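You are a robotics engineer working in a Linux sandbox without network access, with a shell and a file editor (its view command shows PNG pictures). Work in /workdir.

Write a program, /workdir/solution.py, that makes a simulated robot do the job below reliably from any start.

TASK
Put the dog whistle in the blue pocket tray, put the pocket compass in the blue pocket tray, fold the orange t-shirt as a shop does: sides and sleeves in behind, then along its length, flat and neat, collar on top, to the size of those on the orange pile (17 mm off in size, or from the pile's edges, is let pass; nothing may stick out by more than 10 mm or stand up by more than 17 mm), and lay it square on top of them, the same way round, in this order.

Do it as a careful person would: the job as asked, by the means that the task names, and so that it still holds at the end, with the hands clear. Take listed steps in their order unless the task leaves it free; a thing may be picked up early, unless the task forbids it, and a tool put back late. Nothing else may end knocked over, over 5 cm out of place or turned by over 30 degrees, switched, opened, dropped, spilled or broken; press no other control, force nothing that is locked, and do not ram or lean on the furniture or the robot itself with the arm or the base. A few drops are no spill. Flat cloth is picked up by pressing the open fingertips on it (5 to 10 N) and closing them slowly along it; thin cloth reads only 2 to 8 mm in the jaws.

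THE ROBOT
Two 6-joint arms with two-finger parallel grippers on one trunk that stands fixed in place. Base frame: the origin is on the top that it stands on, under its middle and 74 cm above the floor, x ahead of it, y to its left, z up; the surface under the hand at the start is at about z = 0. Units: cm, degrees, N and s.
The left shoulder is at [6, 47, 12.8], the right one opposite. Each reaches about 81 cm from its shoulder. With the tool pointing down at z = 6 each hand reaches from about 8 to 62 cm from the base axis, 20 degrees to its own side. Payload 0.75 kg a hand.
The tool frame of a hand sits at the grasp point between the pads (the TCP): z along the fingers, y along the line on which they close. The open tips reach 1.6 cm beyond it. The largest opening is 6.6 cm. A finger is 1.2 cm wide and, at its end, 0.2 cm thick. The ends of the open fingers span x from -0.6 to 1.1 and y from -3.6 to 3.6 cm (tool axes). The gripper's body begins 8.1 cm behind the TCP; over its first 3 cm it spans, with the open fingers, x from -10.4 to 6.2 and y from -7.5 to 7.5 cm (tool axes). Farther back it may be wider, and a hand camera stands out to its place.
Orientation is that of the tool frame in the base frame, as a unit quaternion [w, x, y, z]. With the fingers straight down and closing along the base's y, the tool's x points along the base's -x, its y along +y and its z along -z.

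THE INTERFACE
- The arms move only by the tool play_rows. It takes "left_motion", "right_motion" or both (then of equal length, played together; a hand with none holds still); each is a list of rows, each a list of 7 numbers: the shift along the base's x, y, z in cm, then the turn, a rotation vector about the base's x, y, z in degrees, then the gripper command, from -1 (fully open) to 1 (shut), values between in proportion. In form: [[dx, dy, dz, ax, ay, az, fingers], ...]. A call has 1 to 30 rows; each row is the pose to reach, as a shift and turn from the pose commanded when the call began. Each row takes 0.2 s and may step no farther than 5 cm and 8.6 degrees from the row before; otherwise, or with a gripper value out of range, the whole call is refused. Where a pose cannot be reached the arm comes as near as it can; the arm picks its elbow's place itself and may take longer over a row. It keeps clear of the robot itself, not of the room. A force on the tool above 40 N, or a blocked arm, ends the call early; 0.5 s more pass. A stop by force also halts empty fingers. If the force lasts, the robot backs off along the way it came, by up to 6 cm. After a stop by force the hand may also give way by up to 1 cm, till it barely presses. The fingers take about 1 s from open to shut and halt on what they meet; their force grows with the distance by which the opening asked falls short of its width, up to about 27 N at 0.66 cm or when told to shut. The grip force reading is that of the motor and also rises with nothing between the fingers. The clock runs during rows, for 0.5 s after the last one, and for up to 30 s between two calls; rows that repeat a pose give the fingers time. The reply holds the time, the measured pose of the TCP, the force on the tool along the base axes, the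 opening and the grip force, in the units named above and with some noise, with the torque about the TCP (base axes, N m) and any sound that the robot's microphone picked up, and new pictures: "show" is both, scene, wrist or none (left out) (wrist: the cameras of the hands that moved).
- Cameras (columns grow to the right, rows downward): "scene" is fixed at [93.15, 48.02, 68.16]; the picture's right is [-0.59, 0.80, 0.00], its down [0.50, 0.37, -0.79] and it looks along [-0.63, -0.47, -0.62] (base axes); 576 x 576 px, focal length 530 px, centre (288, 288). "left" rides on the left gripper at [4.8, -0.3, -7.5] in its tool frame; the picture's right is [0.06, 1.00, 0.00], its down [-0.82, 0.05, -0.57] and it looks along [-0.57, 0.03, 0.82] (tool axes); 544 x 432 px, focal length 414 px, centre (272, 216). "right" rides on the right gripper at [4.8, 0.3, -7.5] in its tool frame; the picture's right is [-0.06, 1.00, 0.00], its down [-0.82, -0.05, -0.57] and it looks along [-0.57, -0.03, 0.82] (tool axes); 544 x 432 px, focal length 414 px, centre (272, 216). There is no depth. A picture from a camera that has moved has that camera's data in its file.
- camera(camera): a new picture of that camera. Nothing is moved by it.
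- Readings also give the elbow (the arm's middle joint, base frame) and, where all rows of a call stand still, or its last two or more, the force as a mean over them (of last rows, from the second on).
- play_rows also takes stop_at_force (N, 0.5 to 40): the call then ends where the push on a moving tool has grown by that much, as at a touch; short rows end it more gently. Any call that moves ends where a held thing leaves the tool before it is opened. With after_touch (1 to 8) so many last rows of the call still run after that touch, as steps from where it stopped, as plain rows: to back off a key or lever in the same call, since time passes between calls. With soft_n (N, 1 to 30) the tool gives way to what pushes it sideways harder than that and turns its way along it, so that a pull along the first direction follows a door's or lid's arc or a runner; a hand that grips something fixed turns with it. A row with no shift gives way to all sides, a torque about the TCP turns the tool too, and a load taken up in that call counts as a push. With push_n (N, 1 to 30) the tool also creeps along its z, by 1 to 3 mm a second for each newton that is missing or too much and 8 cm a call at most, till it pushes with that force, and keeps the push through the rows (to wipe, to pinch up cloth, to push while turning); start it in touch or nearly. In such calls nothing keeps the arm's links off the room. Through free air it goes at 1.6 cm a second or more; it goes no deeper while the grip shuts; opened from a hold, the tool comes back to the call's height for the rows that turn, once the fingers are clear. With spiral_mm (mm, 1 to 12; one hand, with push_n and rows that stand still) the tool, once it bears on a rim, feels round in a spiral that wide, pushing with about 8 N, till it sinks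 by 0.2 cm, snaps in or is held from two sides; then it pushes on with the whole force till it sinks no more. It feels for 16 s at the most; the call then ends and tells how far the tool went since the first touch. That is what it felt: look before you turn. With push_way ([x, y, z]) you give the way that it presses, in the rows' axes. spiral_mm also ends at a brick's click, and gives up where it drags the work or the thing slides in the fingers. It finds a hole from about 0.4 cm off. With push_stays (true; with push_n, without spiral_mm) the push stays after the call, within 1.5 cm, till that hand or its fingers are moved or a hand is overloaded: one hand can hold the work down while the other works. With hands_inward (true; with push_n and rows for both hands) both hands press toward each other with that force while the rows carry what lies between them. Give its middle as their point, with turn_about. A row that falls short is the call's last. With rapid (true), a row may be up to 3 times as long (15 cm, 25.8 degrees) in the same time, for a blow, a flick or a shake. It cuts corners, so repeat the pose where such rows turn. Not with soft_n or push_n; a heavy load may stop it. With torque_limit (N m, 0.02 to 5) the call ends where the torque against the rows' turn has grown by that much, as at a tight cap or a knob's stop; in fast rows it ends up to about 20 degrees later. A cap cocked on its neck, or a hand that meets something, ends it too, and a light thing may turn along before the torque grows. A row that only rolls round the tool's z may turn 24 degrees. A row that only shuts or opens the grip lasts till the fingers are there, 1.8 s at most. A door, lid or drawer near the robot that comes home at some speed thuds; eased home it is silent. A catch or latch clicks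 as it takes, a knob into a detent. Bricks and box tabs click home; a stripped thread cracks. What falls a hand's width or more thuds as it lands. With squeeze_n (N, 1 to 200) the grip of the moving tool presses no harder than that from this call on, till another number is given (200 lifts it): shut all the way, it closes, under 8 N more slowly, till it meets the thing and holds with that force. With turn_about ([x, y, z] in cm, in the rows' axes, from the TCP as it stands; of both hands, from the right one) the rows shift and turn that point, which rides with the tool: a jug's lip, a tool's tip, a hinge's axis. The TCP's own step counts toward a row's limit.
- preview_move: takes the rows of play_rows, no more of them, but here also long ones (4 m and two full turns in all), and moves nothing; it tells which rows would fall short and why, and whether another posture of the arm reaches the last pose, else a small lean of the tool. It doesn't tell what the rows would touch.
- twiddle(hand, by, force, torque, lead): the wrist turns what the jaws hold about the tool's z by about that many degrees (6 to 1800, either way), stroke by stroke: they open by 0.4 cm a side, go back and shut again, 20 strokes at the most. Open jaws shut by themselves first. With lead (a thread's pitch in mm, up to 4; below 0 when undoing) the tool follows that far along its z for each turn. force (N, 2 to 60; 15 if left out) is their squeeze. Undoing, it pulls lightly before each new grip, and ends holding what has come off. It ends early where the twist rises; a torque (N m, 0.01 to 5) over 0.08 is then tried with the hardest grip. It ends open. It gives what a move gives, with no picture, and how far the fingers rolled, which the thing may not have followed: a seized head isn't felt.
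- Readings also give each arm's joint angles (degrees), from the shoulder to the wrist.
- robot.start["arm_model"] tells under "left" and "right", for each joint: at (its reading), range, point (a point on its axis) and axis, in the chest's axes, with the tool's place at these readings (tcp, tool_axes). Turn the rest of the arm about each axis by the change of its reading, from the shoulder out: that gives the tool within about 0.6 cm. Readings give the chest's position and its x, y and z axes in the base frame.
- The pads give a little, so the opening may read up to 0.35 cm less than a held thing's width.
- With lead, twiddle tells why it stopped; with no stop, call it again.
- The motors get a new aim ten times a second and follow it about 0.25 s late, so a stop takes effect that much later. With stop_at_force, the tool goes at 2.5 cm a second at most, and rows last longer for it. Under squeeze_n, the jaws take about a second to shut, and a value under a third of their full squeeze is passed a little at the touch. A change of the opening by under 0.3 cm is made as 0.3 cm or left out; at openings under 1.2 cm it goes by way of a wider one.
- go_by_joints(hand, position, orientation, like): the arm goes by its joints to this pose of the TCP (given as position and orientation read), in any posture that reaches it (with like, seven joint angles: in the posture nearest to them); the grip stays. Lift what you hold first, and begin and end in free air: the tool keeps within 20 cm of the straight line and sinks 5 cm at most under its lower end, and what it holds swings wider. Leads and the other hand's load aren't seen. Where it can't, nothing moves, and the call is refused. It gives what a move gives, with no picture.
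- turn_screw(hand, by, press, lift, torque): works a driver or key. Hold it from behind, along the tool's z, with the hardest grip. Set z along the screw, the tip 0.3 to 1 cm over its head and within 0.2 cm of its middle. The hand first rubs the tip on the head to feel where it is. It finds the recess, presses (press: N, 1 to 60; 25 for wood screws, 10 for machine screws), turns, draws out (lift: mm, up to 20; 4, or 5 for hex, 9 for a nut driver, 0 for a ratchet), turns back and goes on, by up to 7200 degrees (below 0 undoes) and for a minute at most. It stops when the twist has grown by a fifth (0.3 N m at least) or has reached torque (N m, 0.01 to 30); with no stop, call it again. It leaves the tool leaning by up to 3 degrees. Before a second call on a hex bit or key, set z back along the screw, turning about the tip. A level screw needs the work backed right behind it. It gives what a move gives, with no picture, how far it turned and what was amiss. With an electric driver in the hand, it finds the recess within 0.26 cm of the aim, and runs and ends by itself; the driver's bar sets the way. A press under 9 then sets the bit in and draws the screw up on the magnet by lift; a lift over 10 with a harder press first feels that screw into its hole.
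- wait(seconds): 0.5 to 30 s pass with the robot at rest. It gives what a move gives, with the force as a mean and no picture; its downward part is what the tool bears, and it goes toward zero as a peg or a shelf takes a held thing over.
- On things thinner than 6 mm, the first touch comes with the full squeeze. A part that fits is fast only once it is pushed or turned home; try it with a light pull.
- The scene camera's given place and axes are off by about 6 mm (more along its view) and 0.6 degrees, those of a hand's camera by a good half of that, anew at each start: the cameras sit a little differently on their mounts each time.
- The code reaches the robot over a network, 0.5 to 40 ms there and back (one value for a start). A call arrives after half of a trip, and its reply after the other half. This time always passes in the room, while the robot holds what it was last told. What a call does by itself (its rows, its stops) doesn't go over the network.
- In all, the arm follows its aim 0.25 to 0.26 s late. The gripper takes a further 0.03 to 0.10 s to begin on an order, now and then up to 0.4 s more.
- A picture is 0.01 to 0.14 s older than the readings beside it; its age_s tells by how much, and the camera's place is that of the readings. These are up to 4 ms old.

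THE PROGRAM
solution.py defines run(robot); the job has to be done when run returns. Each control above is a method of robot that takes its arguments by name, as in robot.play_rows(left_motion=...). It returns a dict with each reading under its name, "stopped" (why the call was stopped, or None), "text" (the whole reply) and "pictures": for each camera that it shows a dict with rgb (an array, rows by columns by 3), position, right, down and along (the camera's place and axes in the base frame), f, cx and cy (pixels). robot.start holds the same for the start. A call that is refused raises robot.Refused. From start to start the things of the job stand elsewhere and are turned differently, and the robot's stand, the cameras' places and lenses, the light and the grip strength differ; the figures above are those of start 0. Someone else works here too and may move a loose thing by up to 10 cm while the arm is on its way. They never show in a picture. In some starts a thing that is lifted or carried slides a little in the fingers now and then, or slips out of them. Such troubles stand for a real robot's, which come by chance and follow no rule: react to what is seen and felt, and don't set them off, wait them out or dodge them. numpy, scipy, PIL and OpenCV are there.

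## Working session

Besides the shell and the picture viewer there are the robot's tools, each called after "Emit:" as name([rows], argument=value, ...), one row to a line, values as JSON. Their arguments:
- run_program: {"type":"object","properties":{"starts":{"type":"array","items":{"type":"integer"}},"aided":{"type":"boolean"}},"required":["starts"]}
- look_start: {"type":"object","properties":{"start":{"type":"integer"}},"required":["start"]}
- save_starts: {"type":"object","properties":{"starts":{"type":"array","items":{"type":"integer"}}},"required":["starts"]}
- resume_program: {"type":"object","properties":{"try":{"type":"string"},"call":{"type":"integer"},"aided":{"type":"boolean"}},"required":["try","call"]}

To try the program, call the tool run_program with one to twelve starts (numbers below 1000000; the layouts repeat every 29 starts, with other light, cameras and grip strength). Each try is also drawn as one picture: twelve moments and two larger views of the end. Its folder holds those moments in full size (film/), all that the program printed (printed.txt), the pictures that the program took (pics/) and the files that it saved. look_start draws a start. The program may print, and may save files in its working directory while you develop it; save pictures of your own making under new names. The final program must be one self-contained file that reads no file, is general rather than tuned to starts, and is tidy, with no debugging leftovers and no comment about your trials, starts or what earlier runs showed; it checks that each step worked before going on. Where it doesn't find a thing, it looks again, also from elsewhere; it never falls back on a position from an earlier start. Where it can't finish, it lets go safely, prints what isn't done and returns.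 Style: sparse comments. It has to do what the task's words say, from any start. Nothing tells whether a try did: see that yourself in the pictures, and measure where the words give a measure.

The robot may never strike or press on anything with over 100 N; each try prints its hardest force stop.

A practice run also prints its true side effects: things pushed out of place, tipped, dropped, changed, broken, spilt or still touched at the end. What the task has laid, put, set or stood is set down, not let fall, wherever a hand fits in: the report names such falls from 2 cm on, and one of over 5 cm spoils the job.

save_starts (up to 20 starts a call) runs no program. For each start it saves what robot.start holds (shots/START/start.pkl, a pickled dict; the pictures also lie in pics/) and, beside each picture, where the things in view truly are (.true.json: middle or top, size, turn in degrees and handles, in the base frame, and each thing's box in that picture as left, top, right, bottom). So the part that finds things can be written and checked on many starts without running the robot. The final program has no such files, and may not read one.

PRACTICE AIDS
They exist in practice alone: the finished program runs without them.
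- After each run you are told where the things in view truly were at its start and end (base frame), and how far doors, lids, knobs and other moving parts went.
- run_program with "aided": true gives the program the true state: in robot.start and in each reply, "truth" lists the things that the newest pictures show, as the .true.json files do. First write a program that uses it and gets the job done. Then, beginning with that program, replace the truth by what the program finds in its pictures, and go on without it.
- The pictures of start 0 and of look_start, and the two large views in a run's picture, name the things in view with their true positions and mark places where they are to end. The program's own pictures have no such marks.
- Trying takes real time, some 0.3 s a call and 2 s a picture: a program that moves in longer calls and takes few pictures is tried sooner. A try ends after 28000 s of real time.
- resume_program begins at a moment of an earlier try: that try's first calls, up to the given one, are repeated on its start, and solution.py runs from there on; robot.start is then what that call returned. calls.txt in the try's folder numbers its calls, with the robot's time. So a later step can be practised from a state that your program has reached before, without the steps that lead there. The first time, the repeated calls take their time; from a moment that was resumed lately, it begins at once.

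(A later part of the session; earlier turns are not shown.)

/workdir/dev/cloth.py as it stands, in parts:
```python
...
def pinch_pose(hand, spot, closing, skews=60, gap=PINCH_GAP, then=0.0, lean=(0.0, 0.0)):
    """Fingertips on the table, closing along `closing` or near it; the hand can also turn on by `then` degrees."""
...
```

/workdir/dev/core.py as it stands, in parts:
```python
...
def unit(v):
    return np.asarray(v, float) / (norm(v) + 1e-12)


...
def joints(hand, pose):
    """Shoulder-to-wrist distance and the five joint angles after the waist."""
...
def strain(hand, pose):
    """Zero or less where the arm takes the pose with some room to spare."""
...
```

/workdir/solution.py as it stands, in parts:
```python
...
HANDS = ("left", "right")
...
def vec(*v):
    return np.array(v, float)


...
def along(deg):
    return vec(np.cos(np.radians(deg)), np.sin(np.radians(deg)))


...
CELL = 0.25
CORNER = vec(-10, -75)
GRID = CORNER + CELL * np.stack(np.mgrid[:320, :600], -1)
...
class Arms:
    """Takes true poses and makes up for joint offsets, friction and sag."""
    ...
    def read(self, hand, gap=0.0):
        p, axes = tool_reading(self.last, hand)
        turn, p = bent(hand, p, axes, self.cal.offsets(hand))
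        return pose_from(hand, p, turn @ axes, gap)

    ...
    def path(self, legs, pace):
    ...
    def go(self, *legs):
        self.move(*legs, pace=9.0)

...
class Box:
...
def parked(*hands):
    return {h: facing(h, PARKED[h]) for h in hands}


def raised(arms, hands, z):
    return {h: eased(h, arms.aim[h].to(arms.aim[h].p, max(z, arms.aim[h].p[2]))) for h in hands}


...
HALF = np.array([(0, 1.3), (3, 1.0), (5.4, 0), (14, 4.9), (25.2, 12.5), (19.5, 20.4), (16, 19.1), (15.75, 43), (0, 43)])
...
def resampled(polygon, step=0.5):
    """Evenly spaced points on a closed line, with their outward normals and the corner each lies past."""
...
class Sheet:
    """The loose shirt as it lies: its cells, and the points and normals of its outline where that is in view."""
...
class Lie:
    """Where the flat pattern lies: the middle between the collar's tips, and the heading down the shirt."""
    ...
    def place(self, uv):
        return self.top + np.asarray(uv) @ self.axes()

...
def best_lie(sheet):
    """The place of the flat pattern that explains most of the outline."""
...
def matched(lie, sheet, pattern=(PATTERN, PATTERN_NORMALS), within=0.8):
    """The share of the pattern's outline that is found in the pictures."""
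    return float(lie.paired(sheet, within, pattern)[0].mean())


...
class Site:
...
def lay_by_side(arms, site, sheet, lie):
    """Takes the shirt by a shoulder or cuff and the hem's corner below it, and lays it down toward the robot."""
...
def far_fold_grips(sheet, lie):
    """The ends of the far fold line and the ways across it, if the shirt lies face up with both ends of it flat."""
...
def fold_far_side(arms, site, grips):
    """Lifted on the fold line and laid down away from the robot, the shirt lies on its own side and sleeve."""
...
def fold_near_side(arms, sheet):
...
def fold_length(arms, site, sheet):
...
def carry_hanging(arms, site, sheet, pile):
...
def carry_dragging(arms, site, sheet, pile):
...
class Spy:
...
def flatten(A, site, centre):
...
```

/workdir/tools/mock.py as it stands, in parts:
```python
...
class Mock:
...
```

```bash
cd /workdir; cat dev/shirt.py dev/see.py dev/things.py; cat tools/mock.py tools/plans.py tools/build.sh
```

```text
# Half the flat shirt as (across, down from the collar's tips), from the neck round to the middle of the hem.
HALF = np.array([(0, 1.3), (3, 1.0), (5.4, 0), (14, 4.9), (25.2, 12.5), (19.5, 20.4), (16, 19.1), (15.75, 43), (0, 43)])
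CUFF, HEM = HALF[4], HALF[7]


def resampled(polygon, step=0.5):
    """Evenly spaced points on a closed line, with their outward normals and the corner each lies past."""
    ring = np.vstack([polygon, polygon[:1]])
    run = np.r_[0, np.cumsum(np.linalg.norm(np.diff(ring, axis=0), axis=1))]
    at_run = np.arange(0, run[-1], step)
    points = np.stack([np.interp(at_run, run, ring[:, k]) for k in range(2)], 1)
    way = np.roll(points, -2, 0) - np.roll(points, 2, 0)
    way *= np.sign(cv2.contourArea(np.float32(points), True)) / (np.linalg.norm(way, axis=1, keepdims=True) + 1e-9)
    return points, way[:, ::-1] * (1, -1), np.searchsorted(run, at_run, "right") - 1


PATTERN, PATTERN_NORMALS, _ = resampled(np.vstack([HALF, HALF[-2:0:-1] * (-1, 1)]))


class Sheet:
    """The loose shirt as it lies: its cells, and the points and normals of its outline where that is in view."""

    def __init__(self, shots, pile, z=0.4):
        points, normals, ink = [np.zeros((0, 2))], [np.zeros((0, 2))], [0]
        votes = seen = 0
        for shot in shots:
            cloth, hidden = shot.cloth(), shot.hidden()
            votes, seen = votes + shot.cam.plan(cloth & ~hidden, z), seen + shot.cam.plan(~hidden, z)
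            printed = shot.cam.plan(shot.printed() & grown(cloth, -4) & ~hidden, z) > 0.5
            ink.append((printed & (pile.outside(GRID) > 5)).sum() * CELL ** 2)
            for ring in cv2.findContours(cloth.astype(np.uint8), cv2.RETR_EXTERNAL, cv2.CHAIN_APPROX_NONE)[0]:
                if len(ring) > 40:
                    ring = ring[:, 0]
                    p, n, source = resampled(shot.cam.ground(ndimage.gaussian_filter1d(ring.astype(float), 1.5, 0, mode="wrap"), z))
                    keep = ~grown(hidden, 3)[ring[source, 1], ring[source, 0]] & (pile.outside(p) > 2.5) & (np.abs(p - (30, 0)) < 70).all(1)
                    points.append(p[keep])
                    normals.append(n[keep])
        self.points, self.normals, self.ink = np.vstack(points), np.vstack(normals), max(ink)
        found = pieces((votes > 0.55 * np.maximum(seen, 1)) & (pile.outside(GRID) > 2.5), 300)
        self.cells = sum(found, np.zeros(GRID.shape[:2], bool))
        self.gaps = np.vstack([GRID[grown(self.cells, 3) & (seen < 0.5)], vec(-99, 0)])
        self.cut = len(self.gaps) * CELL / 3
        self.area = self.cells.sum() * CELL ** 2

    def outline(self, scale):
        """Points round the cloth, with the arms that reach `scale` cm along the outline from each and its normals."""
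        ring = max(cv2.findContours(self.cells.T.astype(np.uint8), cv2.RETR_EXTERNAL, cv2.CHAIN_APPROX_NONE)[0], key=len)
        points, normals, _ = resampled(CORNER + CELL * ndimage.gaussian_filter1d(ring[:, 0].astype(float), 1.5, 0, mode="wrap"))
        return points, [np.roll(points, k * int(2 * scale), 0) - points for k in (1, -1)], normals

    def corners(self):
        """The outline's corners, each as its tip, the way into the cloth and its angle."""
        points, (a, b), normals = self.outline(3.5)
        opening = np.degrees(np.arccos(np.clip((a * b).sum(1) / (np.linalg.norm(a, axis=1) * np.linalg.norm(b, axis=1) + 1e-9), -1, 1)))
        opening[((a + b) * normals).sum(1) > 0] = 180
        sharp = np.flatnonzero((opening == ndimage.minimum_filter1d(opening, 11, mode="wrap")) & (opening < 130))
        return [(points[k], unit(a[k] + b[k]), opening[k]) for k in sharp if np.linalg.norm(self.gaps - points[k], axis=1).min() > 1.5]

    def corner(self, near, inward, within):
        """The corner that best fits a place and a way into the cloth, if there is one."""
        fitting = [c for c in self.corners() if norm(c[0] - near) < within and c[1] @ inward > 0.3]
        return min(fitting, key=lambda c: norm(c[0] - near) / within + c[2] / 120 - c[1] @ inward, default=None)

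    def lobes(self):
        """What sticks out between two notches of the outline, the narrowest first: its tip and the way into it."""
        points, (a, b), normals = self.outline(2)
        hollow = ((a + b) * normals).sum(1)
        notches = np.flatnonzero((hollow == ndimage.maximum_filter1d(hollow, 9, mode="wrap")) & (hollow > 0.45))
        found = []
        for first, last in zip(notches, np.roll(notches, -1)):
            arc = np.roll(points, -first, 0)[:(last - first - 1) % len(points) + 2]
            height = np.abs((arc - arc[0]) @ left_of(unit(arc[-1] - arc[0])))
            if height.max() > 1.5:
                tip = arc[height.argmax()]
                found.append((len(arc), tip, unit((arc[0] + arc[-1]) / 2 - tip)))
        return [f[1:] for f in sorted(found, key=lambda f: f[0])]


@dataclass(frozen=True)
class Lie:
    """Where the flat pattern lies: the middle between the collar's tips, and the heading down the shirt."""
    top: np.ndarray
    turn: float

    def axes(self):
        return np.array([along(self.turn - 90), along(self.turn)])

    def place(self, uv):
        return self.top + np.asarray(uv) @ self.axes()

    def local(self, points):
        return (points - self.top) @ self.axes().T

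    def paired(self, sheet, within, pattern=(PATTERN, PATTERN_NORMALS)):
        tree = cKDTree(np.c_[self.local(sheet.points), 1.5 * within * sheet.normals @ self.axes().T])
        distance, index = tree.query(np.c_[pattern[0], 1.5 * within * pattern[1]])
        return distance < within + 0.2, index

    def refined(self, sheet, pattern=(PATTERN, PATTERN_NORMALS)):
        lie = self
        for within in (2.5, 2.0, 1.5, 1.0, 1.0, 0.7):
            hit, index = lie.paired(sheet, within, pattern)
            arm, normal = pattern[0][hit] @ lie.axes(), pattern[1][hit] @ lie.axes()
            slope = np.c_[normal, np.radians(arm[:, 0] * normal[:, 1] - arm[:, 1] * normal[:, 0])]
            off = ((sheet.points[index[hit]] - lie.top - arm) * normal).sum(1)
            step = np.linalg.solve(slope.T @ slope + 0.5 * np.eye(3), slope.T @ off)
            lie = Lie(lie.top + step[:2], lie.turn + step[2])
        return lie


def best_lie(sheet):
    """The place of the flat pattern that explains most of the outline."""
    guesses = []
    for turn in range(0, 360, 5):
        axes = Lie(vec(0, 0), turn).axes()
        i, j = np.nonzero(sheet.normals[::2] @ (PATTERN_NORMALS[::2] @ axes).T > 0.96)
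        votes = blur(np.histogram2d(*(sheet.points[::2][i] - PATTERN[::2][j] @ axes).T, 160, [(-50, 110), (-60, 100)])[0], 0.8)
        guesses.append((votes.max(), turn, np.unravel_index(votes.argmax(), votes.shape) + vec(-49.5, -59.5)))
    lies = [Lie(top, turn).refined(sheet) for _, turn, top in sorted(guesses, key=lambda g: -g[0])[:14]]
    return max(lies, key=lambda lie: matched(lie, sheet))


def part(near, radius):
    keep = np.linalg.norm(PATTERN - near, axis=1) < radius
    return PATTERN[keep], PATTERN_NORMALS[keep]


def matched(lie, sheet, pattern=(PATTERN, PATTERN_NORMALS), within=0.8):
    """The share of the pattern's outline that is found in the pictures."""
    return float(lie.paired(sheet, within, pattern)[0].mean())


def find_pile(shots, table):
    """The pile's outline, its axis pointing from the collars to the fold, and its height."""
    views = [s for s in shots if s.cam.p[2] > 35 and s.name != "scene"]
    boxes = [(box_round(GRID[p]), p) for p in pieces(orange_cells(views, 3.0), 3000)]
    boxes = [(p.sum() * CELL ** 2 / b.size.prod(), b) for b, p in boxes if table.holds(b.centre)]
    if not boxes or max(b[0] for b in boxes) < 0.8:
        raise Unfinished("the pile of folded shirts is not to be seen")
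    return max(boxes, key=lambda b: b[0])[1]


def pieces(mask, least=1):
    labels, count = ndimage.label(mask)
    sizes = np.bincount(labels.ravel(), minlength=count + 1)
    return [labels == i for i in np.argsort(-sizes) if i and sizes[i] >= least]


def filled(mask):
    hull = np.zeros(mask.shape, np.uint8)
    cv2.fillConvexPoly(hull, cv2.convexHull(cv2.findNonZero(mask.astype(np.uint8))), 1)
    return hull > 0


def footprint(shot, mask, height):
    """The table cells under an upright thing of this height with this silhouette."""
    return (shot.cam.plan(mask, 0.1 * height) > 0.5) & (shot.cam.plan(mask, 0.9 * height) > 0.5)


@dataclass(frozen=True)
class Box:
    centre: np.ndarray
    axis: np.ndarray
    size: np.ndarray

    def local(self, points):
        return (points - self.centre) @ np.array([self.axis, left_of(self.axis)]).T

    def point(self, ahead, aside):
        return self.centre + ahead * self.axis + aside * left_of(self.axis)

    def outside(self, points):
        return (np.abs(self.local(points)) - self.size / 2).max(-1)


def box_round(points):
    centre, size, turn = cv2.minAreaRect(np.float32(points))
    return Box(vec(*centre), along(turn + 90 * (size[1] > size[0])), vec(max(size), min(size)))


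def sightings(shot, kind):
    """Footprints of all that is wholly in view and looks like a thing of this kind."""
    if kind == "whistle":
        mask, height, areas = shot.dark() & (np.abs(shot.tint).max(-1) < 0.3), 1.8, (2.5, 13)
    elif kind == "compass":
        mask, height, areas = grown(grown(shot.brass() | ((shot.grey > 0.2) & grown(shot.brass(), 12)), 2), -2), 1.8, (11, 27)
    else:
        mask, height, areas = grown(grown(shot.blue(), 4), -4), 2.8, (110, 210)
    hidden, cloth, found = shot.hidden(), grown(shot.orange(), 4), []
    for piece in pieces(mask, 25)[:12]:
        if (piece & hidden).any() or (kind != "tray" and (piece & cloth).sum() > 0.2 * piece.sum()):
            continue
        cells = footprint(shot, piece if kind == "whistle" else filled(piece), height)
        if areas[0] < cells.sum() * CELL ** 2 < areas[1] and box_round(GRID[cells]).size[0] < 2.2 * areas[1] ** 0.5:
            found.append(cells)
    return found


def middle(cells):
    return GRID[cells].mean(0)


def agreed(shots, kind, table):
    """The sighting that most others agree with."""
    found = [c for s in shots for c in sightings(s, kind) if table.holds(middle(c))]
    if not found:
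        return None
    spots = np.array([middle(c) for c in found])
    return found[int(np.argmax([np.exp(-np.linalg.norm(spots - p, axis=1) / 2).sum() for p in spots]))]


class Table:
    def __init__(self, shots):
        bare = sum(s.cam.plan(grown(s.bare(), 3)) for s in shots)
        other = sum(s.cam.plan(~(grown(s.bare(), 6) | s.hidden() | s.orange() | s.blue())) for s in shots)
        score = np.cumsum((bare - other)[:, np.abs(GRID[0, :, 1]) < 45].sum(1))
        self.edge = GRID[int(score.argmax()), 0, 0]

    def holds(self, p):
        return -6 < p[0] < self.edge and abs(p[1]) < 70 and norm(p) > 7


def orange_cells(shots, z):
    seen = sum(s.cam.plan(~s.hidden(), z) for s in shots)
    return sum(s.cam.plan(s.cloth() & ~s.hidden(), z) for s in shots) > 0.6 * np.maximum(seen, 1)


PARKED = {"left": vec(24, 42, 32), "right": vec(24, -40, 32)}


def other(hand):
    return HANDS[hand == "left"]


def parked(*hands):
    return {h: facing(h, PARKED[h]) for h in hands}


def raised(arms, hands, z):
    return {h: eased(h, arms.aim[h].to(arms.aim[h].p, max(z, arms.aim[h].p[2]))) for h in hands}


def survey(arms, hand, target, distance=60):
    arms.go(raised(arms, [hand], 16), {hand: view_pose(hand, target, distance, arms.aim[hand])})
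    return arms.look(hand)


def first_look(arms):
    """Pictures from many postures, for the calibration and for finding the things."""
    shots = [Shot(name, arms.robot.start) for name in arms.robot.start["pictures"]]
    rng = np.random.default_rng(0)
    stations = [((22, 17, 20), 70), ((42, 17, 22), -100), ((30, 16, 24), -10)]
    for attempt in range(3):
        for (x, y, z), roll in stations:
            spots = {h: vec(x, y * side, z) for h, side in zip(HANDS, (1, -1))}
            arms.go({h: facing(h, p, bearing(h, p) + roll * np.sign(p[1])) for h, p in spots.items()})
            shots += [arms.look(h) for h in HANDS]
        if attempt == 0:
            arms.go({h: view_pose(h, vec(30, 30 * side), 58, arms.aim[h]) for h, side in zip(HANDS, (1, -1))})
            shots += [arms.look(name) for name in (*HANDS, "scene")]
            for h in HANDS:
                shots.append(survey(arms, h, vec(34, 0), 56))
                arms.go(parked(h))
        arms.calibrate(shots)
        if max(arms.cal.tip_doubt(h) for h in HANDS) < 0.35:
            break
        stations = [(rng.uniform((18, 15, 18), (42, 20, 30)), rng.uniform(-100, 100)) for _ in range(3)]
    return shots


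def search(arms, kind, table):
    for spot in ((36, -8), (36, -34), (44, -20), (24, 10), (44, 12)):
        cells = agreed([survey(arms, "right", vec(*spot), 52)], kind, table)
        if cells is not None:
            return cells
    raise Unfinished(f"the {kind} is not to be seen")


def close_look(arms, kind, guess, table):
    """Looks at the thing from near by, and searches for it if it has gone."""
    for _ in range(3):
        if guess is None:
            guess = middle(search(arms, kind, table))
        shot = survey(arms, "right", guess, 38 if kind == "tray" else 27)
        found = [c for c in sightings(shot, kind) if table.holds(middle(c))]
        if found:
            return shot, min(found, key=lambda c: norm(middle(c) - guess))
        guess = None
    raise Unfinished(f"the {kind} is not to be seen from near by")


def square_lean(hand, p, yaw, gap):
    """The pose with the least lean that keeps both fingertips at one height."""
    poses = [Pose(p, yaw, lean * along(yaw), gap) for lean in sorted(range(-28, 49, 2), key=abs)]
    return min(poses, key=lambda q: max(0, strain(hand, q)))


def grasp_for(shot, cells):
    depth = blur(ndimage.distance_transform_edt(cells), 1)
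    centre = GRID[depth > depth.max() - 0.5].mean(0)
    own = GRID[cells] - centre
    busy = shot.cam.plan((shot.dark() | shot.brass() | shot.blue()) & ~shot.hidden(), 1.0) > 0.5
    others = GRID[busy & ~grown(cells, 5)] - centre
    best = (np.inf, None)
    for roll in range(-90, 91, 10):
        yaw = bearing("right", centre) + roll
        across = left_of(along(yaw))
        span = (own @ across)[np.abs(own @ along(yaw)) < 1.1]
        gap = min(OPEN, np.ptp(span) + 2.4)
        pose = square_lean("right", at(centre, 1.9), yaw, gap)
        crowd = ((np.abs(others @ along(yaw)) < 1.6) & (np.abs(others @ across) < gap / 2 + 1.2)).sum()
        cost = np.ptp(span) + 0.1 * crowd + max(0, strain("right", pose)) + 0.03 * norm(pose.lean) + 0.003 * abs(roll)
        best = min(best, (cost, pose), key=lambda b: b[0])
    return best[1]


def pick_up(arms, kind, guess, table):
    shot, cells = close_look(arms, kind, guess, table)
    pose = grasp_for(shot, cells)
    arms.go({"right": pose.up(6)}, {"right": pose.up(2.6), "pace": 3})
    arms.settle(["right"], 0.25, (1, 1, 0))
    arms.move({"right": pose, "rows": 2})
    arms.settle(["right"], 0.3)
    shut = pose.but(gap=0)
    arms.move({"right": shut}, {"right": shut.up(10)})
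    return pose, GRID[cells]


def put_in_tray(arms, grasp, outline, tray, end):
    """Sets the held thing down at one end of the tray; false if it was lost on the way."""
    best = (np.inf, None)
    width = arms.gap("right")
    for turn in range(-170, 171, 10):
        spin = turned((0, 0, turn))[:2, :2]
        lean = spin @ grasp.lean * min(1, 24 / (norm(grasp.lean) + 1e-6))
        fingers = np.outer((-1, 1), left_of(along(grasp.yaw))) * (width / 2 + 1.5)
        body = np.vstack([outline - grasp.p[:2], fingers]) @ spin.T
        local = tray.local(body + tray.centre)
        low, high = local.min(0), local.max(0)
        spot = tray.point(*(vec(end * tray.size[0] * 0.22, 0) - (low + high) / 2))
        pose = Pose(at(spot, grasp.p[2] + 0.5), grasp.yaw + turn, lean, 0)
        cost = (high - low)[0] + 2 * max(0, (high - low)[1] - tray.size[1] + 2) + max(0, strain("right", pose))
        best = min(best, (cost + 0.02 * abs(wrap(pose.yaw - bearing("right", spot))), pose), key=lambda b: b[0])
    pose = best[1]
    arms.go({"right": pose.up(9)}, {"right": pose.up(3.5), "pace": 3})
    if arms.gap("right") < 0.25:
        return False
    arms.settle(["right"], 0.3, (1, 1, 0))
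    arms.move({"right": pose, "rows": 3})
    arms.settle(["right"], 0.4)
    loose = pose.but(gap=min(OPEN, arms.gap("right") + 1.2))
    arms.move({"right": loose, "rows": 2}, {"right": loose.up(9)})
    return True


def in_tray(shot, kind, tray):
    inside = tray.outside(shot.cam.ground(np.stack(np.mgrid[:shot.grey.shape[0], :shot.grey.shape[1]][::-1], -1), 1.5)) < 0
    plain = np.abs(shot.tint).max(-1) < 0.25
    looks = (plain & (shot.grey < -0.45) if kind == "whistle" else shot.brass() | (plain & (shot.grey > -0.1)))
    cells = shot.cam.plan(grown(looks & inside, -1), 1.5) > 0.5
    return cells.sum() * CELL ** 2 > (1.2 if kind == "whistle" else 7)


def stow(arms, shots, table):
    found = {kind: agreed(shots, kind, table) for kind in ("whistle", "compass", "tray")}
    places = {kind: None if cells is None else middle(cells) for kind, cells in found.items()}

    def see_tray():
        shot, cells = close_look(arms, "tray", places["tray"], table)
        places["tray"] = middle(cells)
        return shot, box_round(GRID[cells])

    for kind, end in (("whistle", -1), ("compass", 1)):
        for _ in range(5):
            tray = see_tray()[1]
            tray = replace(tray, axis=tray.axis * np.sign(tray.axis @ found.setdefault("axis", tray.axis)))
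            grasp, outline = pick_up(arms, kind, places[kind], table)
            places[kind] = grasp.p[:2]
            if arms.gap("right") > 0.25:
                put_in_tray(arms, grasp, outline, tray, end)
            shot, tray = see_tray()
            if in_tray(shot, kind, tray):
                break
        else:
            raise Unfinished(f"the {kind} is not in the tray")
    return tray

"""Kinematic stand-in for the robot: checks row limits and reach. Pictures are the start's scene picture warped on the table plane."""
import pickle, json, numpy as np, sys, runpy, time, cv2
from scipy.spatial.transform import Rotation as Rot
class Mock:
    class Refused(Exception): pass
    def __init__(s,k,G):
        s.start=pickle.load(open(f'/workdir/shots/{k}/start.pkl','rb')); s.G=G
        s.start['truth']=json.load(open(f'/workdir/shots/{k}/pics/000_scene.true.json'))['things']
        s.st={k:v for k,v in s.start.items() if k!='pictures'}
    def camera(s,camera):
        pic=s.start['pictures'][camera]
        if camera!='scene':
            p0,A0=s.G['tool_reading'](s.start,camera);p,A=s.G['tool_reading'](s.st,camera);R=A@A0.T
            pic={**pic,'position':p+R@(pic['position']-p0),**{k:R@pic[k] for k in('right','down','along')}}
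            c=s.G['Shot'](camera,{**s.st,'pictures':{camera:pic}}).given;sc=s.G['Shot']('scene',s.start)
            u=np.clip(sc.given.pixel(c.ground(np.stack(np.mgrid[:432,:544][::-1],-1)),0),-9,9999).astype(np.float32)
            pic['rgb']=cv2.remap(sc.rgb,u[...,0],u[...,1],cv2.INTER_LINEAR)
        return {'pictures':{camera:pic},'truth':s.start['truth']}
    def wait(s,seconds): s.st={**s.st,'clock':round(s.st['clock']+seconds,1)};return s.st
    def play_rows(s,**kw):
        st=dict(s.st); st['text']='';k=3 if kw.get('rapid') else 1
        for h in('left','right'):
            m=kw.get(h+'_motion')
            if not m: continue
            assert len(m)<=30
            p0=np.array(st[h+'_position']);w,x,y,z=st[h+'_orientation'];r0=Rot.from_quat([x,y,z,w]);pp,rp=p0,r0
            for r in m:
                p=p0+r[:3];R=Rot.from_rotvec(r[3:6],degrees=True)*r0
                assert np.linalg.norm(p-pp)<=5*k and np.degrees((R*rp.inv()).magnitude())<=8.6*k,(h,r)
                q=s.G['pose_from'](h,p,R.as_matrix(),0); sn=s.G['strain'](h,q)
                if sn>3: print('   strain',h,round(sn),p,np.round(s.G['joints'](h,q)))
                pp,rp=p,R
            x,y,z,w=rp.as_quat(); st[h+'_position']=list(pp); st[h+'_orientation']=[w,x,y,z]; st[h+'_grip_width']=round(max(.3,3.3*(1-m[-1][6])),2); n=len(m)
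        st['clock']=round(st['clock']+.2*n+.5,1); s.st=st; return st
if __name__=='__main__':
    import os; os.makedirs('/tmp/m/start%s'%sys.argv[1],exist_ok=True); os.chdir('/tmp/m/start%s'%sys.argv[1])
    G=runpy.run_path('/workdir/solution.py'); G['Calibration'].fit=lambda *a:None; G['Calibration'].tip_doubt=lambda *a:0
    G['run'](Mock(int(sys.argv[1]),G))
"""plans.py OUT COLS RUN STARTS TAGREGEX [px x0 x1 y0 y1]: top-down views of tagged hand shots"""
exec(open('/workdir/tools/lib.py').read())
out,cols,run,starts,tag=sys.argv[1:6];px,x0,x1,y0,y1=[float(a) for a in sys.argv[6:]] or (4.5,0,62,-22,44)
ims=[];labs=[]
for r in run.split('+'):
  for d in dirs(r,starts):
    S=load(d)
    for i,s in enumerate(S):
        if s['cam']!='scene' and re.search(tag,s['tag']):
            P=Plan(shot_of(s),(x0,x1),(y0,y1),px)
            nxt=S[i+1] if i+1<len(S) and S[i+1]['cam']=='scene' and S[i+1]['tag']==s['tag'] else s
            P.marks(nxt['truth']);ims.append(P.im);labs.append(f"{d.split('/')[-1]} #{i} {s['tag']}")
contact(ims,out,int(cols),None,labs)
#!/bin/bash
cd /workdir; cat $(for f in "$@"; do echo dev/$f.py; done) > solution.py; python3 -c "import ast;ast.parse(open('solution.py').read())"; date
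```

```bash
cd /workdir; export OMP_NUM_THREADS=1; timeout 300 python tools/mock.py 0 2>&1 | tail -15 | cut -c1-200
```

```text
 t=101.3 r=15 move r p=[ 47.  -30.5   2. ] e=[ 0.   0.1 -0.4] tr=[-0.1 -0.   0.5] F=[ 0. -0. -1.] w=0.3
 t=102.8 r=15 move r p=[ 47.3 -30.4  12.7] e=[0.4 0.3 1.3] tr=[-0.2 -0.1  0. ] F=[ 0. -0. -1.] w=1.5
 t=105.5 r=15 move r p=[ 49.5 -27.5  30.1] e=[-0.6 -0.1  1. ] tr=[-0.  -0.1 -0.4] F=[ 0. -0. -1.] w=6.6
   shot 25 right stow t=106.0
Traceback (most recent call last):
  File "/workdir/solution.py", line 1327, in run
    trial(robot)
    ~~~~~^^^^^^^
  File "/workdir/solution.py", line 1372, in trial
    tray = stow(A, shots, table)
  File "/workdir/solution.py", line 734, in stow
    raise Unfinished(f"the {kind} is not in the tray")
<run_path>.Unfinished: the whistle is not in the tray

EXC <run_path>.Unfinished: the whistle is not in the tray
```

```bash
cd /workdir; export OMP_NUM_THREADS=1; cat > tools/mock2.py <<'EOF'
"""Dry run of the cloth steps on made-up outlines: exec'd with G = solution globals."""
import sys, os, runpy, numpy as np, cv2
sys.path.insert(0,'/workdir/tools')
from mock import Mock
k=int(sys.argv[1]) if len(sys.argv)>1 else 0
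os.makedirs(f'/tmp/m/start{k}',exist_ok=True); os.chdir(f'/tmp/m/start{k}')
G={'__name__':'sol'}; exec(open('/workdir/solution.py').read(),G); globals().update({a:b for a,b in G.items() if a!='__name__'})
G['Calibration'].fit=lambda *a:None
G['state']=lambda *a:None
def fake(poly,ink=20):
    s=Sheet.__new__(Sheet); m=np.zeros(GRID.shape[:2],np.uint8)
    cv2.fillPoly(m,[np.int32(np.round((poly-CORNER)/CELL))[:,::-1]],1)
    s.cells=m>0; s.points,s.normals,_=resampled(poly); s.ink=ink; s.gaps=np.array([[-99,0.]]); s.cut=0; s.area=m.sum()*CELL**2
    return s
FULL=np.vstack([HALF,HALF[-2:0:-1]*(-1,1)])
def fresh(): return Arms(Spy(Mock(k,G)))
EOF
cat > /tmp/t15.py <<'EOF'
exec(open('/workdir/tools/mock2.py').read())
import traceback
pile=Box(vec(27,-28),along(5),vec(22.9,18.9)); site=Site(pile,61.5,-17.)
def tryit(name,f):
    print('---',name)
    try: r=f(); print('  ->',r)
    except Exception: print(traceback.format_exc()[-500:])
lie=Lie(vec(30,36),-90); sh=fake(lie.place(FULL))
A=fresh(); A.go(parked(*HANDS))
l=best_lie(sh); print(l, matched(l,sh))
tryit('side',lambda:lay_by_side(A,site,sh,l))
A.go(raised(A,HANDS,12),parked(*HANDS))
lie=Lie(vec(26.3,36),-90); sh=fake(lie.place(FULL)); l=best_lie(sh)
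g=far_fold_grips(sh,l); print(g)
tryit('far',lambda:fold_far_side(A,site,g))
A.go(raised(A,HANDS,12),parked(*HANDS))
lie=Lie(vec(34,33),-90)
P=np.vstack([HALF,[(-9.45,43),(-9.45,2.3),(-5.4,0),(-3,1)]])
sh=fake(lie.place(P*(1,1)))
print(lie.place(P))
tryit('near',lambda:fold_near_side(A,sh))
A.go(raised(A,HANDS,12),parked(*HANDS))
P=np.array([(0,1.3),(3,1),(5.4,0),(9.45,2.3),(9.45,43),(-9.45,43),(-9.45,2.3),(-5.4,0),(-3,1)])
sh=fake(lie.place(P))
tryit('length',lambda:fold_length(A,site,sh))
A.go(raised(A,HANDS,12),parked(*HANDS))
P[:,1]=np.minimum(P[:,1],22.9); sh=fake(Lie(vec(20,1),0).place(P))
tryit('hang',lambda:carry_hanging(A,site,sh,pile))
tryit('drag',lambda:carry_dragging(A,site,sh,pile))
A=fresh(); A.go(parked(*HANDS))
tryit('flatten',lambda:flatten(A,site,vec(38,28)))
EOF
timeout 500 python /tmp/t15.py 0 2>&1 | grep -v '^   shot\|^==' | cut -c1-200 | tail -60
```

```text
 [ 34.  -10. ]
 [ 43.5 -10. ]
 [ 43.5  30.7]
 [ 39.4  33. ]
 [ 37.   32. ]]
--- near
  -> None
--- length
  -> None
--- hang
  -> None
--- drag
  -> None
--- flatten
   shirt {'own_corners': [[48.2, 31.9, 0.1], [44.6, 35.2, 2.2], [52.4, 27.4, 0.3], [46.9, 41.3, 0.1]], 'neck': [34.1, 25.8, 0.4], 'lies_open': 0.24, 'top_z': 6.3}
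* sheet area 370.4375 cut 0 ink 0 lie [73.2 16.8] 140 match 0.18
* shake [52.5 29.1]
* MISHAP the cloth is out of reach
   shirt {'own_corners': [[48.2, 31.9, 0.1], [44.6, 35.2, 2.2], [52.4, 27.4, 0.3], [46.9, 41.3, 0.1]], 'neck': [34.1, 25.8, 0.4], 'lies_open': 0.24, 'top_z': 6.3}
* sheet area 371.75 cut 0 ink 0 lie [47.  48.3] 288 match 0.18
* shake [30.1 33.6]
* MISHAP the cloth is out of reach
   shirt {'own_corners': [[48.2, 31.9, 0.1], [44.6, 35.2, 2.2], [52.4, 27.4, 0.3], [46.9, 41.3, 0.1]], 'neck': [34.1, 25.8, 0.4], 'lies_open': 0.24, 'top_z': 6.3}
* sheet area 371.9375 cut 0 ink 0 lie [47.  48.3] 288 match 0.18
* shake [52.  27.8]
* MISHAP the cloth is out of reach
   shirt {'own_corners': [[48.2, 31.9, 0.1], [44.6, 35.2, 2.2], [52.4, 27.4, 0.3], [46.9, 41.3, 0.1]], 'neck': [34.1, 25.8, 0.4], 'lies_open': 0.24, 'top_z': 6.3}
* sheet area 371.6875 cut 0 ink 0 lie [47.  48.3] 288 match 0.18
* shake [51.6 33.5]
* MISHAP the cloth is out of reach
   shirt {'own_corners': [[48.2, 31.9, 0.1], [44.6, 35.2, 2.2], [52.4, 27.4, 0.3], [46.9, 41.3, 0.1]], 'neck': [34.1, 25.8, 0.4], 'lies_open': 0.24, 'top_z': 6.3}
* sheet area 371.8125 cut 0 ink 0 lie [73.2 17. ] 141 match 0.18
* shake [52.  27.7]
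* MISHAP the cloth is out of reach
   shirt {'own_corners': [[48.2, 31.9, 0.1], [44.6, 35.2, 2.2], [52.4, 27.4, 0.3], [46.9, 41.3, 0.1]], 'neck': [34.1, 25.8, 0.4], 'lies_open': 0.24, 'top_z': 6.3}
* sheet area 371.625 cut 0 ink 0 lie [45.  49.3] 214 match 0.18
* shake [43.5 21.4]
* MISHAP the cloth is out of reach
   shirt {'own_corners': [[48.2, 31.9, 0.1], [44.6, 35.2, 2.2], [52.4, 27.4, 0.3], [46.9, 41.3, 0.1]], 'neck': [34.1, 25.8, 0.4], 'lies_open': 0.24, 'top_z': 6.3}
* sheet area 371.625 cut 0 ink 0 lie [47.1 48.3] 288 match 0.18
* shake [43.5 21.4]
* MISHAP the cloth is out of reach
   shirt {'own_corners': [[48.2, 31.9, 0.1], [44.6, 35.2, 2.2], [52.4, 27.4, 0.3], [46.9, 41.3, 0.1]], 'neck': [34.1, 25.8, 0.4], 'lies_open': 0.24, 'top_z': 6.3}
* sheet area 371.625 cut 0 ink 0 lie [47.1 48.3] 288 match 0.18
* shake [51.6 33.5]
* MISHAP the cloth is out of reach
   shirt {'own_corners': [[48.2, 31.9, 0.1], [44.6, 35.2, 2.2], [52.4, 27.4, 0.3], [46.9, 41.3, 0.1]], 'neck': [34.1, 25.8, 0.4], 'lies_open': 0.24, 'top_z': 6.3}
* sheet area 371.8125 cut 0 ink 0 lie [73.2 17. ] 141 match 0.18
* shake [52.  27.7]
* MISHAP the cloth is out of reach
Traceback (most recent call last):
  File "/tmp/t15.py", line 6, in tryit
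    try: r=f(); print('  ->',r)
           ~^^
  File "/tmp/t15.py", line 31, in <lambda>
    tryit('flatten',lambda:flatten(A,site,vec(38,28)))
                           ~~~~~~~^^^^^^^^^^^^^^^^^^^
  File "<string>", line 1360, in flatten
sol.Unfinished: not flat
```

```bash
cd /workdir; export OMP_NUM_THREADS=1; cat > /tmp/t16.py <<'EOF'
exec(open('/workdir/tools/mock2.py').read())
for sp,inw in ((vec(52.5,29.1),unit(vec(-1,.2))),(vec(30,33),vec(1,0))):
    q=pinch_pose('left',sp,inw,gap=4.2); print(q,strain('left',q),np.round(joints('left',q)))
EOF
python /tmp/t16.py; timeout 500 python /tmp/t15.py 0 2>&1 | grep -v '^   shot\|^==' | cut -c1-200 | head -30
```

```text
Pose(p=array([52.5, 29.1,  1.6]), yaw=-101.30993247402021, lean=array([-0., -0.]), gap=4.2) -28.23277250294575 [51. 36. 78.  0. 66. 80.]
Pose(p=array([30. , 33. ,  1.6]), yaw=-90.0, lean=array([ 0., -0.]), gap=4.2) -26.28446350929309 [ 29.   1. 134.   0.  45.  60.]
Lie(top=array([30., 36.]), turn=np.float64(269.9999999959396)) 1.0
--- side
side -1 depth 37.5 turn 0
taut 33.8 39.3 38 False
  -> True
{'left': (array([35.8, 32. ]), array([-1.,  0.])), 'right': (array([35.8, -6. ]), array([-1., -0.]))}
--- far
  -> None
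[[ 34.   31.7]
 [ 31.   32. ]
 [ 28.6  33. ]
 [ 20.   28.1]
 [  8.8  20.5]
 [ 14.5  12.6]
 [ 18.   13.9]
 [ 18.2 -10. ]
 [ 34.  -10. ]
 [ 43.5 -10. ]
 [ 43.5  30.7]
 [ 39.4  33. ]
 [ 37.   32. ]]
--- near
  -> None
--- length
  -> None
--- hang
  -> None
--- drag
  -> None
--- flatten
```

Emit:
run_program(starts=[21,26,16,10,0,5,25,22,28,3], aided=true)

```text
start 21: the program ran to its end; ended at 415 s after 238 calls; force stops 0; side effects: none; picture: runs/012_start21/film.png
truly, at the start (base frame, cm): dog whistle middle [31.5, -5.3, 0.9], turned -116.0 degrees; blue pocket tray top [51.6, -28.5, 0.4], turned 73.0 degrees; pocket compass middle [48.3, 11.0, 0.9], turned 47.0 degrees; orange t-shirt middle [38.0, 36.8, 2.2], its own corners (two of the hem, then the upper outer ends) [[42.1, 34.7, 0.1], [38.7, 38.3, 2.2], [46.1, 29.9, 0.3], [41.4, 44.2, 0.1]], the middle of its top edge [27.7, 29.4, 0.4], 24% lying open; folded orange t-shirt middle [31.1, -27.0, 3.1], turned 93.0 degrees; folded orange t-shirt middle [30.0, -27.6, 1.0], turned 91.0 degrees; pocket tray middle [51.6, -28.5, 1.4], turned 73.0 degrees
truly, at the end (base frame, cm): dog whistle middle [50.2, -31.7, 1.3], turned 175.0 degrees; blue pocket tray top [51.6, -28.7, 0.4], turned 73.0 degrees; pocket compass middle [52.5, -25.8, 1.3], turned 25.0 degrees; orange t-shirt middle [33.2, -16.4, 3.3], its own corners (two of the hem, then the upper outer ends) [[26.2, -18.6, 0.3], [26.6, 0.6, 0.5], [24.7, -10.8, 1.3], [27.5, -17.8, 3.7]], the middle of its top edge [29.5, -33.2, 4.7], 35% lying open; folded orange t-shirt middle [30.9, -28.7, 3.1], turned 90.0 degrees; folded orange t-shirt middle [30.1, -28.4, 1.0], turned 89.0 degrees; pocket tray middle [51.6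, -28.7, 1.4], turned 73.0 degrees

start 26: the program ran to its end; ended at 263 s after 152 calls; force stops 0; side effects: youth tee is still touched; picture: runs/012_start26/film.png
truly, at the start (base frame, cm): dog whistle middle [54.9, -11.5, 0.9], turned 106.0 degrees; blue pocket tray top [51.5, -28.7, 0.4], turned 99.0 degrees; pocket compass middle [41.0, 1.8, 0.9], turned 126.0 degrees; orange t-shirt middle [38.0, 42.4, 2.2], its own corners (two of the hem, then the upper outer ends) [[42.2, 40.6, 0.1], [38.5, 43.9, 2.2], [46.6, 36.1, 0.3], [40.8, 50.0, 0.1]], the middle of its top edge [28.3, 34.2, 0.4], 24% lying open; folded orange t-shirt middle [28.7, -23.6, 3.1], turned 87.0 degrees; folded orange t-shirt middle [27.7, -23.7, 1.0], turned 85.0 degrees; pocket tray middle [51.5, -28.7, 1.4], turned 99.0 degrees
truly, at the end (base frame, cm): dog whistle middle [52.2, -32.7, 1.3], turned -33.0 degrees; blue pocket tray top [51.5, -28.6, 0.4], turned 99.0 degrees; pocket compass middle [51.1, -25.6, 1.3], turned 125.0 degrees; orange t-shirt middle [33.0, 1.5, 1.3], its own corners (two of the hem, then the upper outer ends) [[23.2, -6.2, 0.4], [27.2, 13.1, 0.2], [26.9, 8.4, 1.2], [28.6, 0.0, 0.8]], the middle of its top edge [21.5, -2.6, 0.6], 35% lying open; folded orange t-shirt middle [28.7, -23.6, 3.1], turned 87.0 degrees; folded orange t-shirt middle [27.7, -23.7, 1.0], turned 85.0 degrees; pocket tray middle [51.5, -28.6, 1.4], turned 99.0 degrees
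EXC <run_path>.Mishap: a hand has no cloth in it

start 16: the program ran to its end; ended at 265 s after 143 calls; force stops 0; side effects: none; picture: runs/012_start16/film.png
truly, at the start (base frame, cm): dog whistle middle [40.7, -12.6, 0.9], turned -43.0 degrees; blue pocket tray top [49.5, -31.9, 0.4], turned 78.0 degrees; pocket compass middle [26.5, 2.8, 0.9], turned -57.0 degrees; orange t-shirt middle [44.4, 37.9, 2.2], its own corners (two of the hem, then the upper outer ends) [[48.6, 35.9, 0.1], [45.1, 39.4, 2.2], [52.7, 31.2, 0.3], [47.7, 45.3, 0.1]], the middle of its top edge [34.3, 30.3, 0.4], 24% lying open; folded orange t-shirt middle [22.0, -25.6, 3.1], turned 86.0 degrees; folded orange t-shirt middle [21.0, -25.5, 1.0], turned 83.0 degrees; pocket tray middle [49.5, -31.9, 1.4], turned 78.0 degrees
truly, at the end (base frame, cm): dog whistle middle [49.2, -35.4, 1.3], turned 8.0 degrees; blue pocket tray top [49.5, -31.9, 0.4], turned 78.0 degrees; pocket compass middle [50.1, -28.6, 1.3], turned -57.0 degrees; orange t-shirt middle [35.2, 11.2, 0.9], its own corners (two of the hem, then the upper outer ends) [[26.5, -10.6, 0.5], [41.5, -9.7, 1.3], [34.4, 22.9, 0.1], [15.6, 20.2, 0.9]], the middle of its top edge [39.0, 31.1, 0.2], 60% lying open; folded orange t-shirt middle [22.0, -25.6, 3.1], turned 86.0 degrees; folded orange t-shirt middle [21.0, -25.5, 1.0], turned 83.0 degrees; pocket tray middle [49.5, -31.9, 1.4], turned 78.0 degrees
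EXC <run_path>.Mishap: the arms would meet

start 10: the program ran to its end; ended at 345 s after 191 calls; force stops 0; side effects: none; picture: runs/012_start10/film.png
truly, at the start (base frame, cm): dog whistle middle [48.5, -10.3, 0.9], turned 80.0 degrees; blue pocket tray top [49.0, -30.8, 0.4], turned 106.0 degrees; pocket compass middle [25.9, -6.6, 0.9], turned 35.0 degrees; orange t-shirt middle [33.2, 35.2, 2.2], its own corners (two of the hem, then the upper outer ends) [[37.1, 32.7, 0.1], [34.0, 36.6, 2.2], [40.6, 27.5, 0.3], [37.3, 42.2, 0.1]], the middle of its top edge [22.3, 28.8, 0.4], 23% lying open; folded orange t-shirt middle [24.0, -28.4, 3.1], turned 79.0 degrees; folded orange t-shirt middle [23.0, -28.2, 1.0], turned 76.0 degrees; pocket tray middle [49.0, -30.8, 1.4], turned 106.0 degrees
truly, at the end (base frame, cm): dog whistle middle [49.8, -33.2, 1.3], turned 49.0 degrees; blue pocket tray top [49.0, -30.8, 0.4], turned 106.0 degrees; pocket compass middle [47.9, -27.5, 1.3], turned -88.0 degrees; orange t-shirt middle [21.7, -20.1, 5.1], its own corners (two of the hem, then the upper outer ends) [[18.0, -13.5, 0.2], [26.0, -11.8, 1.6], [20.8, -22.2, 8.3], [22.6, -16.8, 0.1]], the middle of its top edge [18.9, -24.8, 9.5], 24% lying open; folded orange t-shirt middle [24.0, -28.5, 3.1], turned 80.0 degrees; folded orange t-shirt middle [23.0, -28.2, 1.0], turned 76.0 degrees; pocket tray middle [49.0, -30.8, 1.4], turned 106.0 degrees

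start 0: the program ran to its end; ended at 352 s after 198 calls; force stops 1, the hardest at 41 N; side effects: youth tee is still touched; picture: runs/012_start0/film.png
truly, at the start (base frame, cm): dog whistle middle [50.6, -10.0, 0.9], turned -24.0 degrees; blue pocket tray top [51.2, -25.1, 0.4], turned 71.0 degrees; pocket compass middle [43.4, 0.5, 0.9], turned -152.0 degrees; orange t-shirt middle [43.9, 33.8, 2.2], its own corners (two of the hem, then the upper outer ends) [[48.2, 31.9, 0.1], [44.6, 35.2, 2.2], [52.4, 27.4, 0.3], [46.9, 41.3, 0.1]], the middle of its top edge [34.1, 25.8, 0.4], 24% lying open; folded orange t-shirt middle [24.2, -27.4, 3.1], turned 77.0 degrees; folded orange t-shirt middle [23.3, -27.3, 1.0], turned 75.0 degrees; pocket tray middle [51.2, -25.1, 1.4], turned 71.0 degrees
truly, at the end (base frame, cm): dog whistle middle [49.8, -27.7, 1.3], turned -7.0 degrees; blue pocket tray top [50.1, -24.9, 0.4], turned 72.0 degrees; pocket compass middle [51.1, -21.6, 1.3], turned 120.0 degrees; orange t-shirt middle [31.1, 0.0, 1.4], its own corners (two of the hem, then the upper outer ends) [[30.5, -7.3, 0.1], [25.9, 11.1, 0.2], [23.7, 7.1, 1.1], [26.1, -8.6, 1.8]], the middle of its top edge [18.9, -2.3, 1.1], 40% lying open; pocket tray middle [50.1, -24.9, 1.4], turned 72.0 degrees; folded orange t-shirt middle [24.2, -27.4, 3.1], turned 77.0 degrees; folded orange t-shirt middle [23.3, -27.3, 1.0], turned 75.0 degrees
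EXC <run_path>.Mishap: a hand has no cloth in it

start 5: the program ran to its end; ended at 314 s after 169 calls; force stops 0; side effects: none; picture: runs/012_start5/film.png
truly, at the start (base frame, cm): dog whistle middle [41.4, -6.8, 0.9], turned 159.0 degrees; blue pocket tray top [51.0, -23.0, 0.4], turned 57.0 degrees; pocket compass middle [47.0, 5.7, 0.9], turned 15.0 degrees; orange t-shirt middle [43.4, 36.5, 2.2], its own corners (two of the hem, then the upper outer ends) [[46.8, 33.4, 0.1], [44.5, 37.7, 2.2], [49.3, 27.6, 0.3], [48.7, 42.6, 0.1]], the middle of its top edge [31.5, 32.3, 0.4], 24% lying open; folded orange t-shirt middle [24.8, -27.7, 3.1], turned 75.0 degrees; pocket tray middle [51.0, -23.0, 1.4], turned 57.0 degrees; folded orange t-shirt middle [23.9, -27.7, 1.0], turned 72.0 degrees
truly, at the end (base frame, cm): dog whistle middle [48.9, -25.3, 1.3], turned 170.0 degrees; blue pocket tray top [50.7, -23.1, 0.4], turned 56.0 degrees; pocket compass middle [52.5, -20.6, 1.3], turned -23.0 degrees; orange t-shirt middle [28.3, -16.0, 3.1], its own corners (two of the hem, then the upper outer ends) [[23.1, -17.1, 1.0], [26.8, 3.8, 0.7], [20.5, -9.5, 0.4], [23.7, -14.3, 2.0]], the middle of its top edge [20.9, -33.8, 4.8], 40% lying open; folded orange t-shirt middle [24.8, -27.7, 3.1], turned 75.0 degrees; folded orange t-shirt middle [23.9, -27.7, 1.0], turned 72.0 degrees; pocket tray middle [50.7, -23.1, 1.4], turned 56.0 degrees

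start 25: the program ran to its end; ended at 172 s after 102 calls; force stops 0; side effects: youth tee is still touched; picture: runs/012_start25/film.png
truly, at the start (base frame, cm): dog whistle middle [46.9, -4.9, 0.9], turned 84.0 degrees; blue pocket tray top [52.1, -32.1, 0.4], turned 89.0 degrees; pocket compass middle [34.8, 9.4, 0.9], turned 146.0 degrees; orange t-shirt middle [34.7, 35.2, 2.2], its own corners (two of the hem, then the upper outer ends) [[38.3, 32.3, 0.1], [35.7, 36.4, 2.2], [41.1, 26.7, 0.3], [39.6, 41.6, 0.1]], the middle of its top edge [23.1, 30.1, 0.4], 24% lying open; folded orange t-shirt middle [29.8, -26.2, 3.1], turned 103.0 degrees; folded orange t-shirt middle [28.8, -27.4, 1.0], turned 100.0 degrees; pocket tray middle [52.1, -32.1, 1.4], turned 89.0 degrees
truly, at the end (base frame, cm): dog whistle middle [52.2, -35.5, 1.3], turned 10.0 degrees; blue pocket tray top [52.1, -32.1, 0.4], turned 89.0 degrees; pocket compass middle [52.3, -28.7, 1.3], turned 151.0 degrees; orange t-shirt middle [29.0, 15.0, 0.7], its own corners (two of the hem, then the upper outer ends) [[46.6, 4.6, 0.7], [42.8, 30.8, 0.2], [19.2, 32.3, 1.6], [21.4, -7.9, 0.1]], the middle of its top edge [33.2, 12.9, 1.2], 64% lying open; folded orange t-shirt middle [29.8, -26.2, 3.1], turned 103.0 degrees; folded orange t-shirt middle [28.8, -27.4, 1.0], turned 100.0 degrees; pocket tray middle [52.1, -32.1, 1.4], turned 89.0 degrees
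EXC <run_path>.Mishap: the arms would meet

start 22: the program ran to its end; ended at 424 s after 221 calls; force stops 0; side effects: none; picture: runs/012_start22/film.png
truly, at the start (base frame, cm): dog whistle middle [50.6, 2.1, 0.9], turned 96.0 degrees; blue pocket tray top [51.2, -29.9, 0.4], turned 88.0 degrees; pocket compass middle [43.5, -2.5, 0.9], turned 146.0 degrees; orange t-shirt middle [39.4, 28.1, 2.2], its own corners (two of the hem, then the upper outer ends) [[43.1, 25.4, 0.1], [40.3, 29.4, 2.2], [46.5, 20.1, 0.3], [43.8, 34.9, 0.1]], the middle of its top edge [28.2, 22.1, 0.4], 24% lying open; folded orange t-shirt middle [30.1, -26.9, 3.1], turned 103.0 degrees; folded orange t-shirt middle [29.0, -28.1, 1.0], turned 100.0 degrees; pocket tray middle [51.2, -29.9, 1.4], turned 88.0 degrees
truly, at the end (base frame, cm): dog whistle middle [50.9, -32.6, 1.3], turned 12.0 degrees; blue pocket tray top [50.6, -29.4, 0.4], turned 88.0 degrees; pocket compass middle [50.7, -26.1, 1.3], turned 108.0 degrees; orange t-shirt middle [27.3, 4.4, 1.4], its own corners (two of the hem, then the upper outer ends) [[22.0, 15.7, 0.2], [26.6, 14.4, 1.7], [42.6, -2.2, 0.7], [20.6, -0.9, 0.1]], the middle of its top edge [23.1, -10.6, 0.2], 39% lying open; folded orange t-shirt middle [30.1, -26.9, 3.1], turned 103.0 degrees; folded orange t-shirt middle [29.0, -28.1, 1.0], turned 100.0 degrees; pocket tray middle [50.6, -29.4, 1.4], turned 88.0 degrees
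EXC <run_path>.Unfinished: not flat

start 28: the program ran to its end; ended at 24 s after 25 calls; force stops 0; side effects: none; picture: runs/012_start28/film.png
truly, at the start (base frame, cm): dog whistle middle [35.0, -24.8, 0.9], turned 19.0 degrees; blue pocket tray top [52.1, -44.9, 0.4], turned 84.0 degrees; pocket compass middle [48.8, -7.7, 0.9], turned 159.0 degrees; orange t-shirt middle [33.4, 15.6, 2.2], its own corners (two of the hem, then the upper outer ends) [[37.6, 13.6, 0.1], [34.1, 17.1, 2.2], [41.7, 8.9, 0.3], [36.7, 23.1, 0.1]], the middle of its top edge [23.3, 8.0, 0.4], 24% lying open; folded orange t-shirt middle [31.2, -45.0, 3.1], turned 88.0 degrees; folded orange t-shirt middle [30.2, -45.1, 1.0], turned 86.0 degrees; pocket tray middle [52.1, -44.9, 1.4], turned 84.0 degrees
truly, at the end (base frame, cm): dog whistle middle [35.0, -24.8, 0.9], turned 19.0 degrees; blue pocket tray top [52.1, -44.9, 0.4], turned 84.0 degrees; pocket compass middle [48.8, -7.7, 0.9], turned 159.0 degrees; orange t-shirt middle [33.4, 15.6, 2.2], its own corners (two of the hem, then the upper outer ends) [[37.6, 13.6, 0.1], [34.1, 17.1, 2.2], [41.7, 8.9, 0.3], [36.7, 23.1, 0.1]], the middle of its top edge [23.3, 8.0, 0.4], 24% lying open; folded orange t-shirt middle [31.2, -45.0, 3.1], turned 88.0 degrees; folded orange t-shirt middle [30.2, -45.1, 1.0], turned 86.0 degrees; pocket tray middle [52.1, -44.9, 1.4], turned 84.0 degrees
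EXC <run_path>.Unfinished: the pile of folded shirts is not to be seen

start 3: the program ran to its end; ended at 327 s after 176 calls; force stops 0; side effects: none; picture: runs/012_start3/film.png
truly, at the start (base frame, cm): dog whistle middle [34.3, -31.4, 0.9], turned -172.0 degrees; blue pocket tray top [53.2, -45.6, 0.4], turned 96.0 degrees; pocket compass middle [43.5, -10.2, 0.9], turned -25.0 degrees; orange t-shirt middle [39.5, 13.8, 2.2], its own corners (two of the hem, then the upper outer ends) [[43.9, 12.7, 0.1], [39.8, 15.3, 2.2], [48.9, 8.8, 0.3], [41.2, 21.7, 0.1]], the middle of its top edge [31.1, 4.3, 0.4], 24% lying open; folded orange t-shirt middle [31.7, -48.0, 3.1], turned 101.0 degrees; folded orange t-shirt middle [30.6, -49.3, 1.0], turned 98.0 degrees; pocket tray middle [53.2, -45.6, 1.4], turned 96.0 degrees
truly, at the end (base frame, cm): dog whistle middle [53.4, -48.3, 1.3], turned 159.0 degrees; blue pocket tray top [53.2, -45.6, 0.4], turned 96.0 degrees; pocket compass middle [53.0, -42.1, 1.3], turned -54.0 degrees; orange t-shirt middle [30.2, -45.3, 5.5], its own corners (two of the hem, then the upper outer ends) [[28.2, -50.1, 4.7], [26.5, -44.6, 4.6], [23.7, -40.4, 0.1], [26.4, -48.9, 4.9]], the middle of its top edge [22.2, -42.6, 4.4], 25% lying open; folded orange t-shirt middle [32.0, -50.2, 3.1], turned 100.0 degrees; folded orange t-shirt middle [30.8, -50.3, 1.0], turned 99.0 degrees; pocket tray middle [53.2, -45.6, 1.4], turned 96.0 degrees
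```

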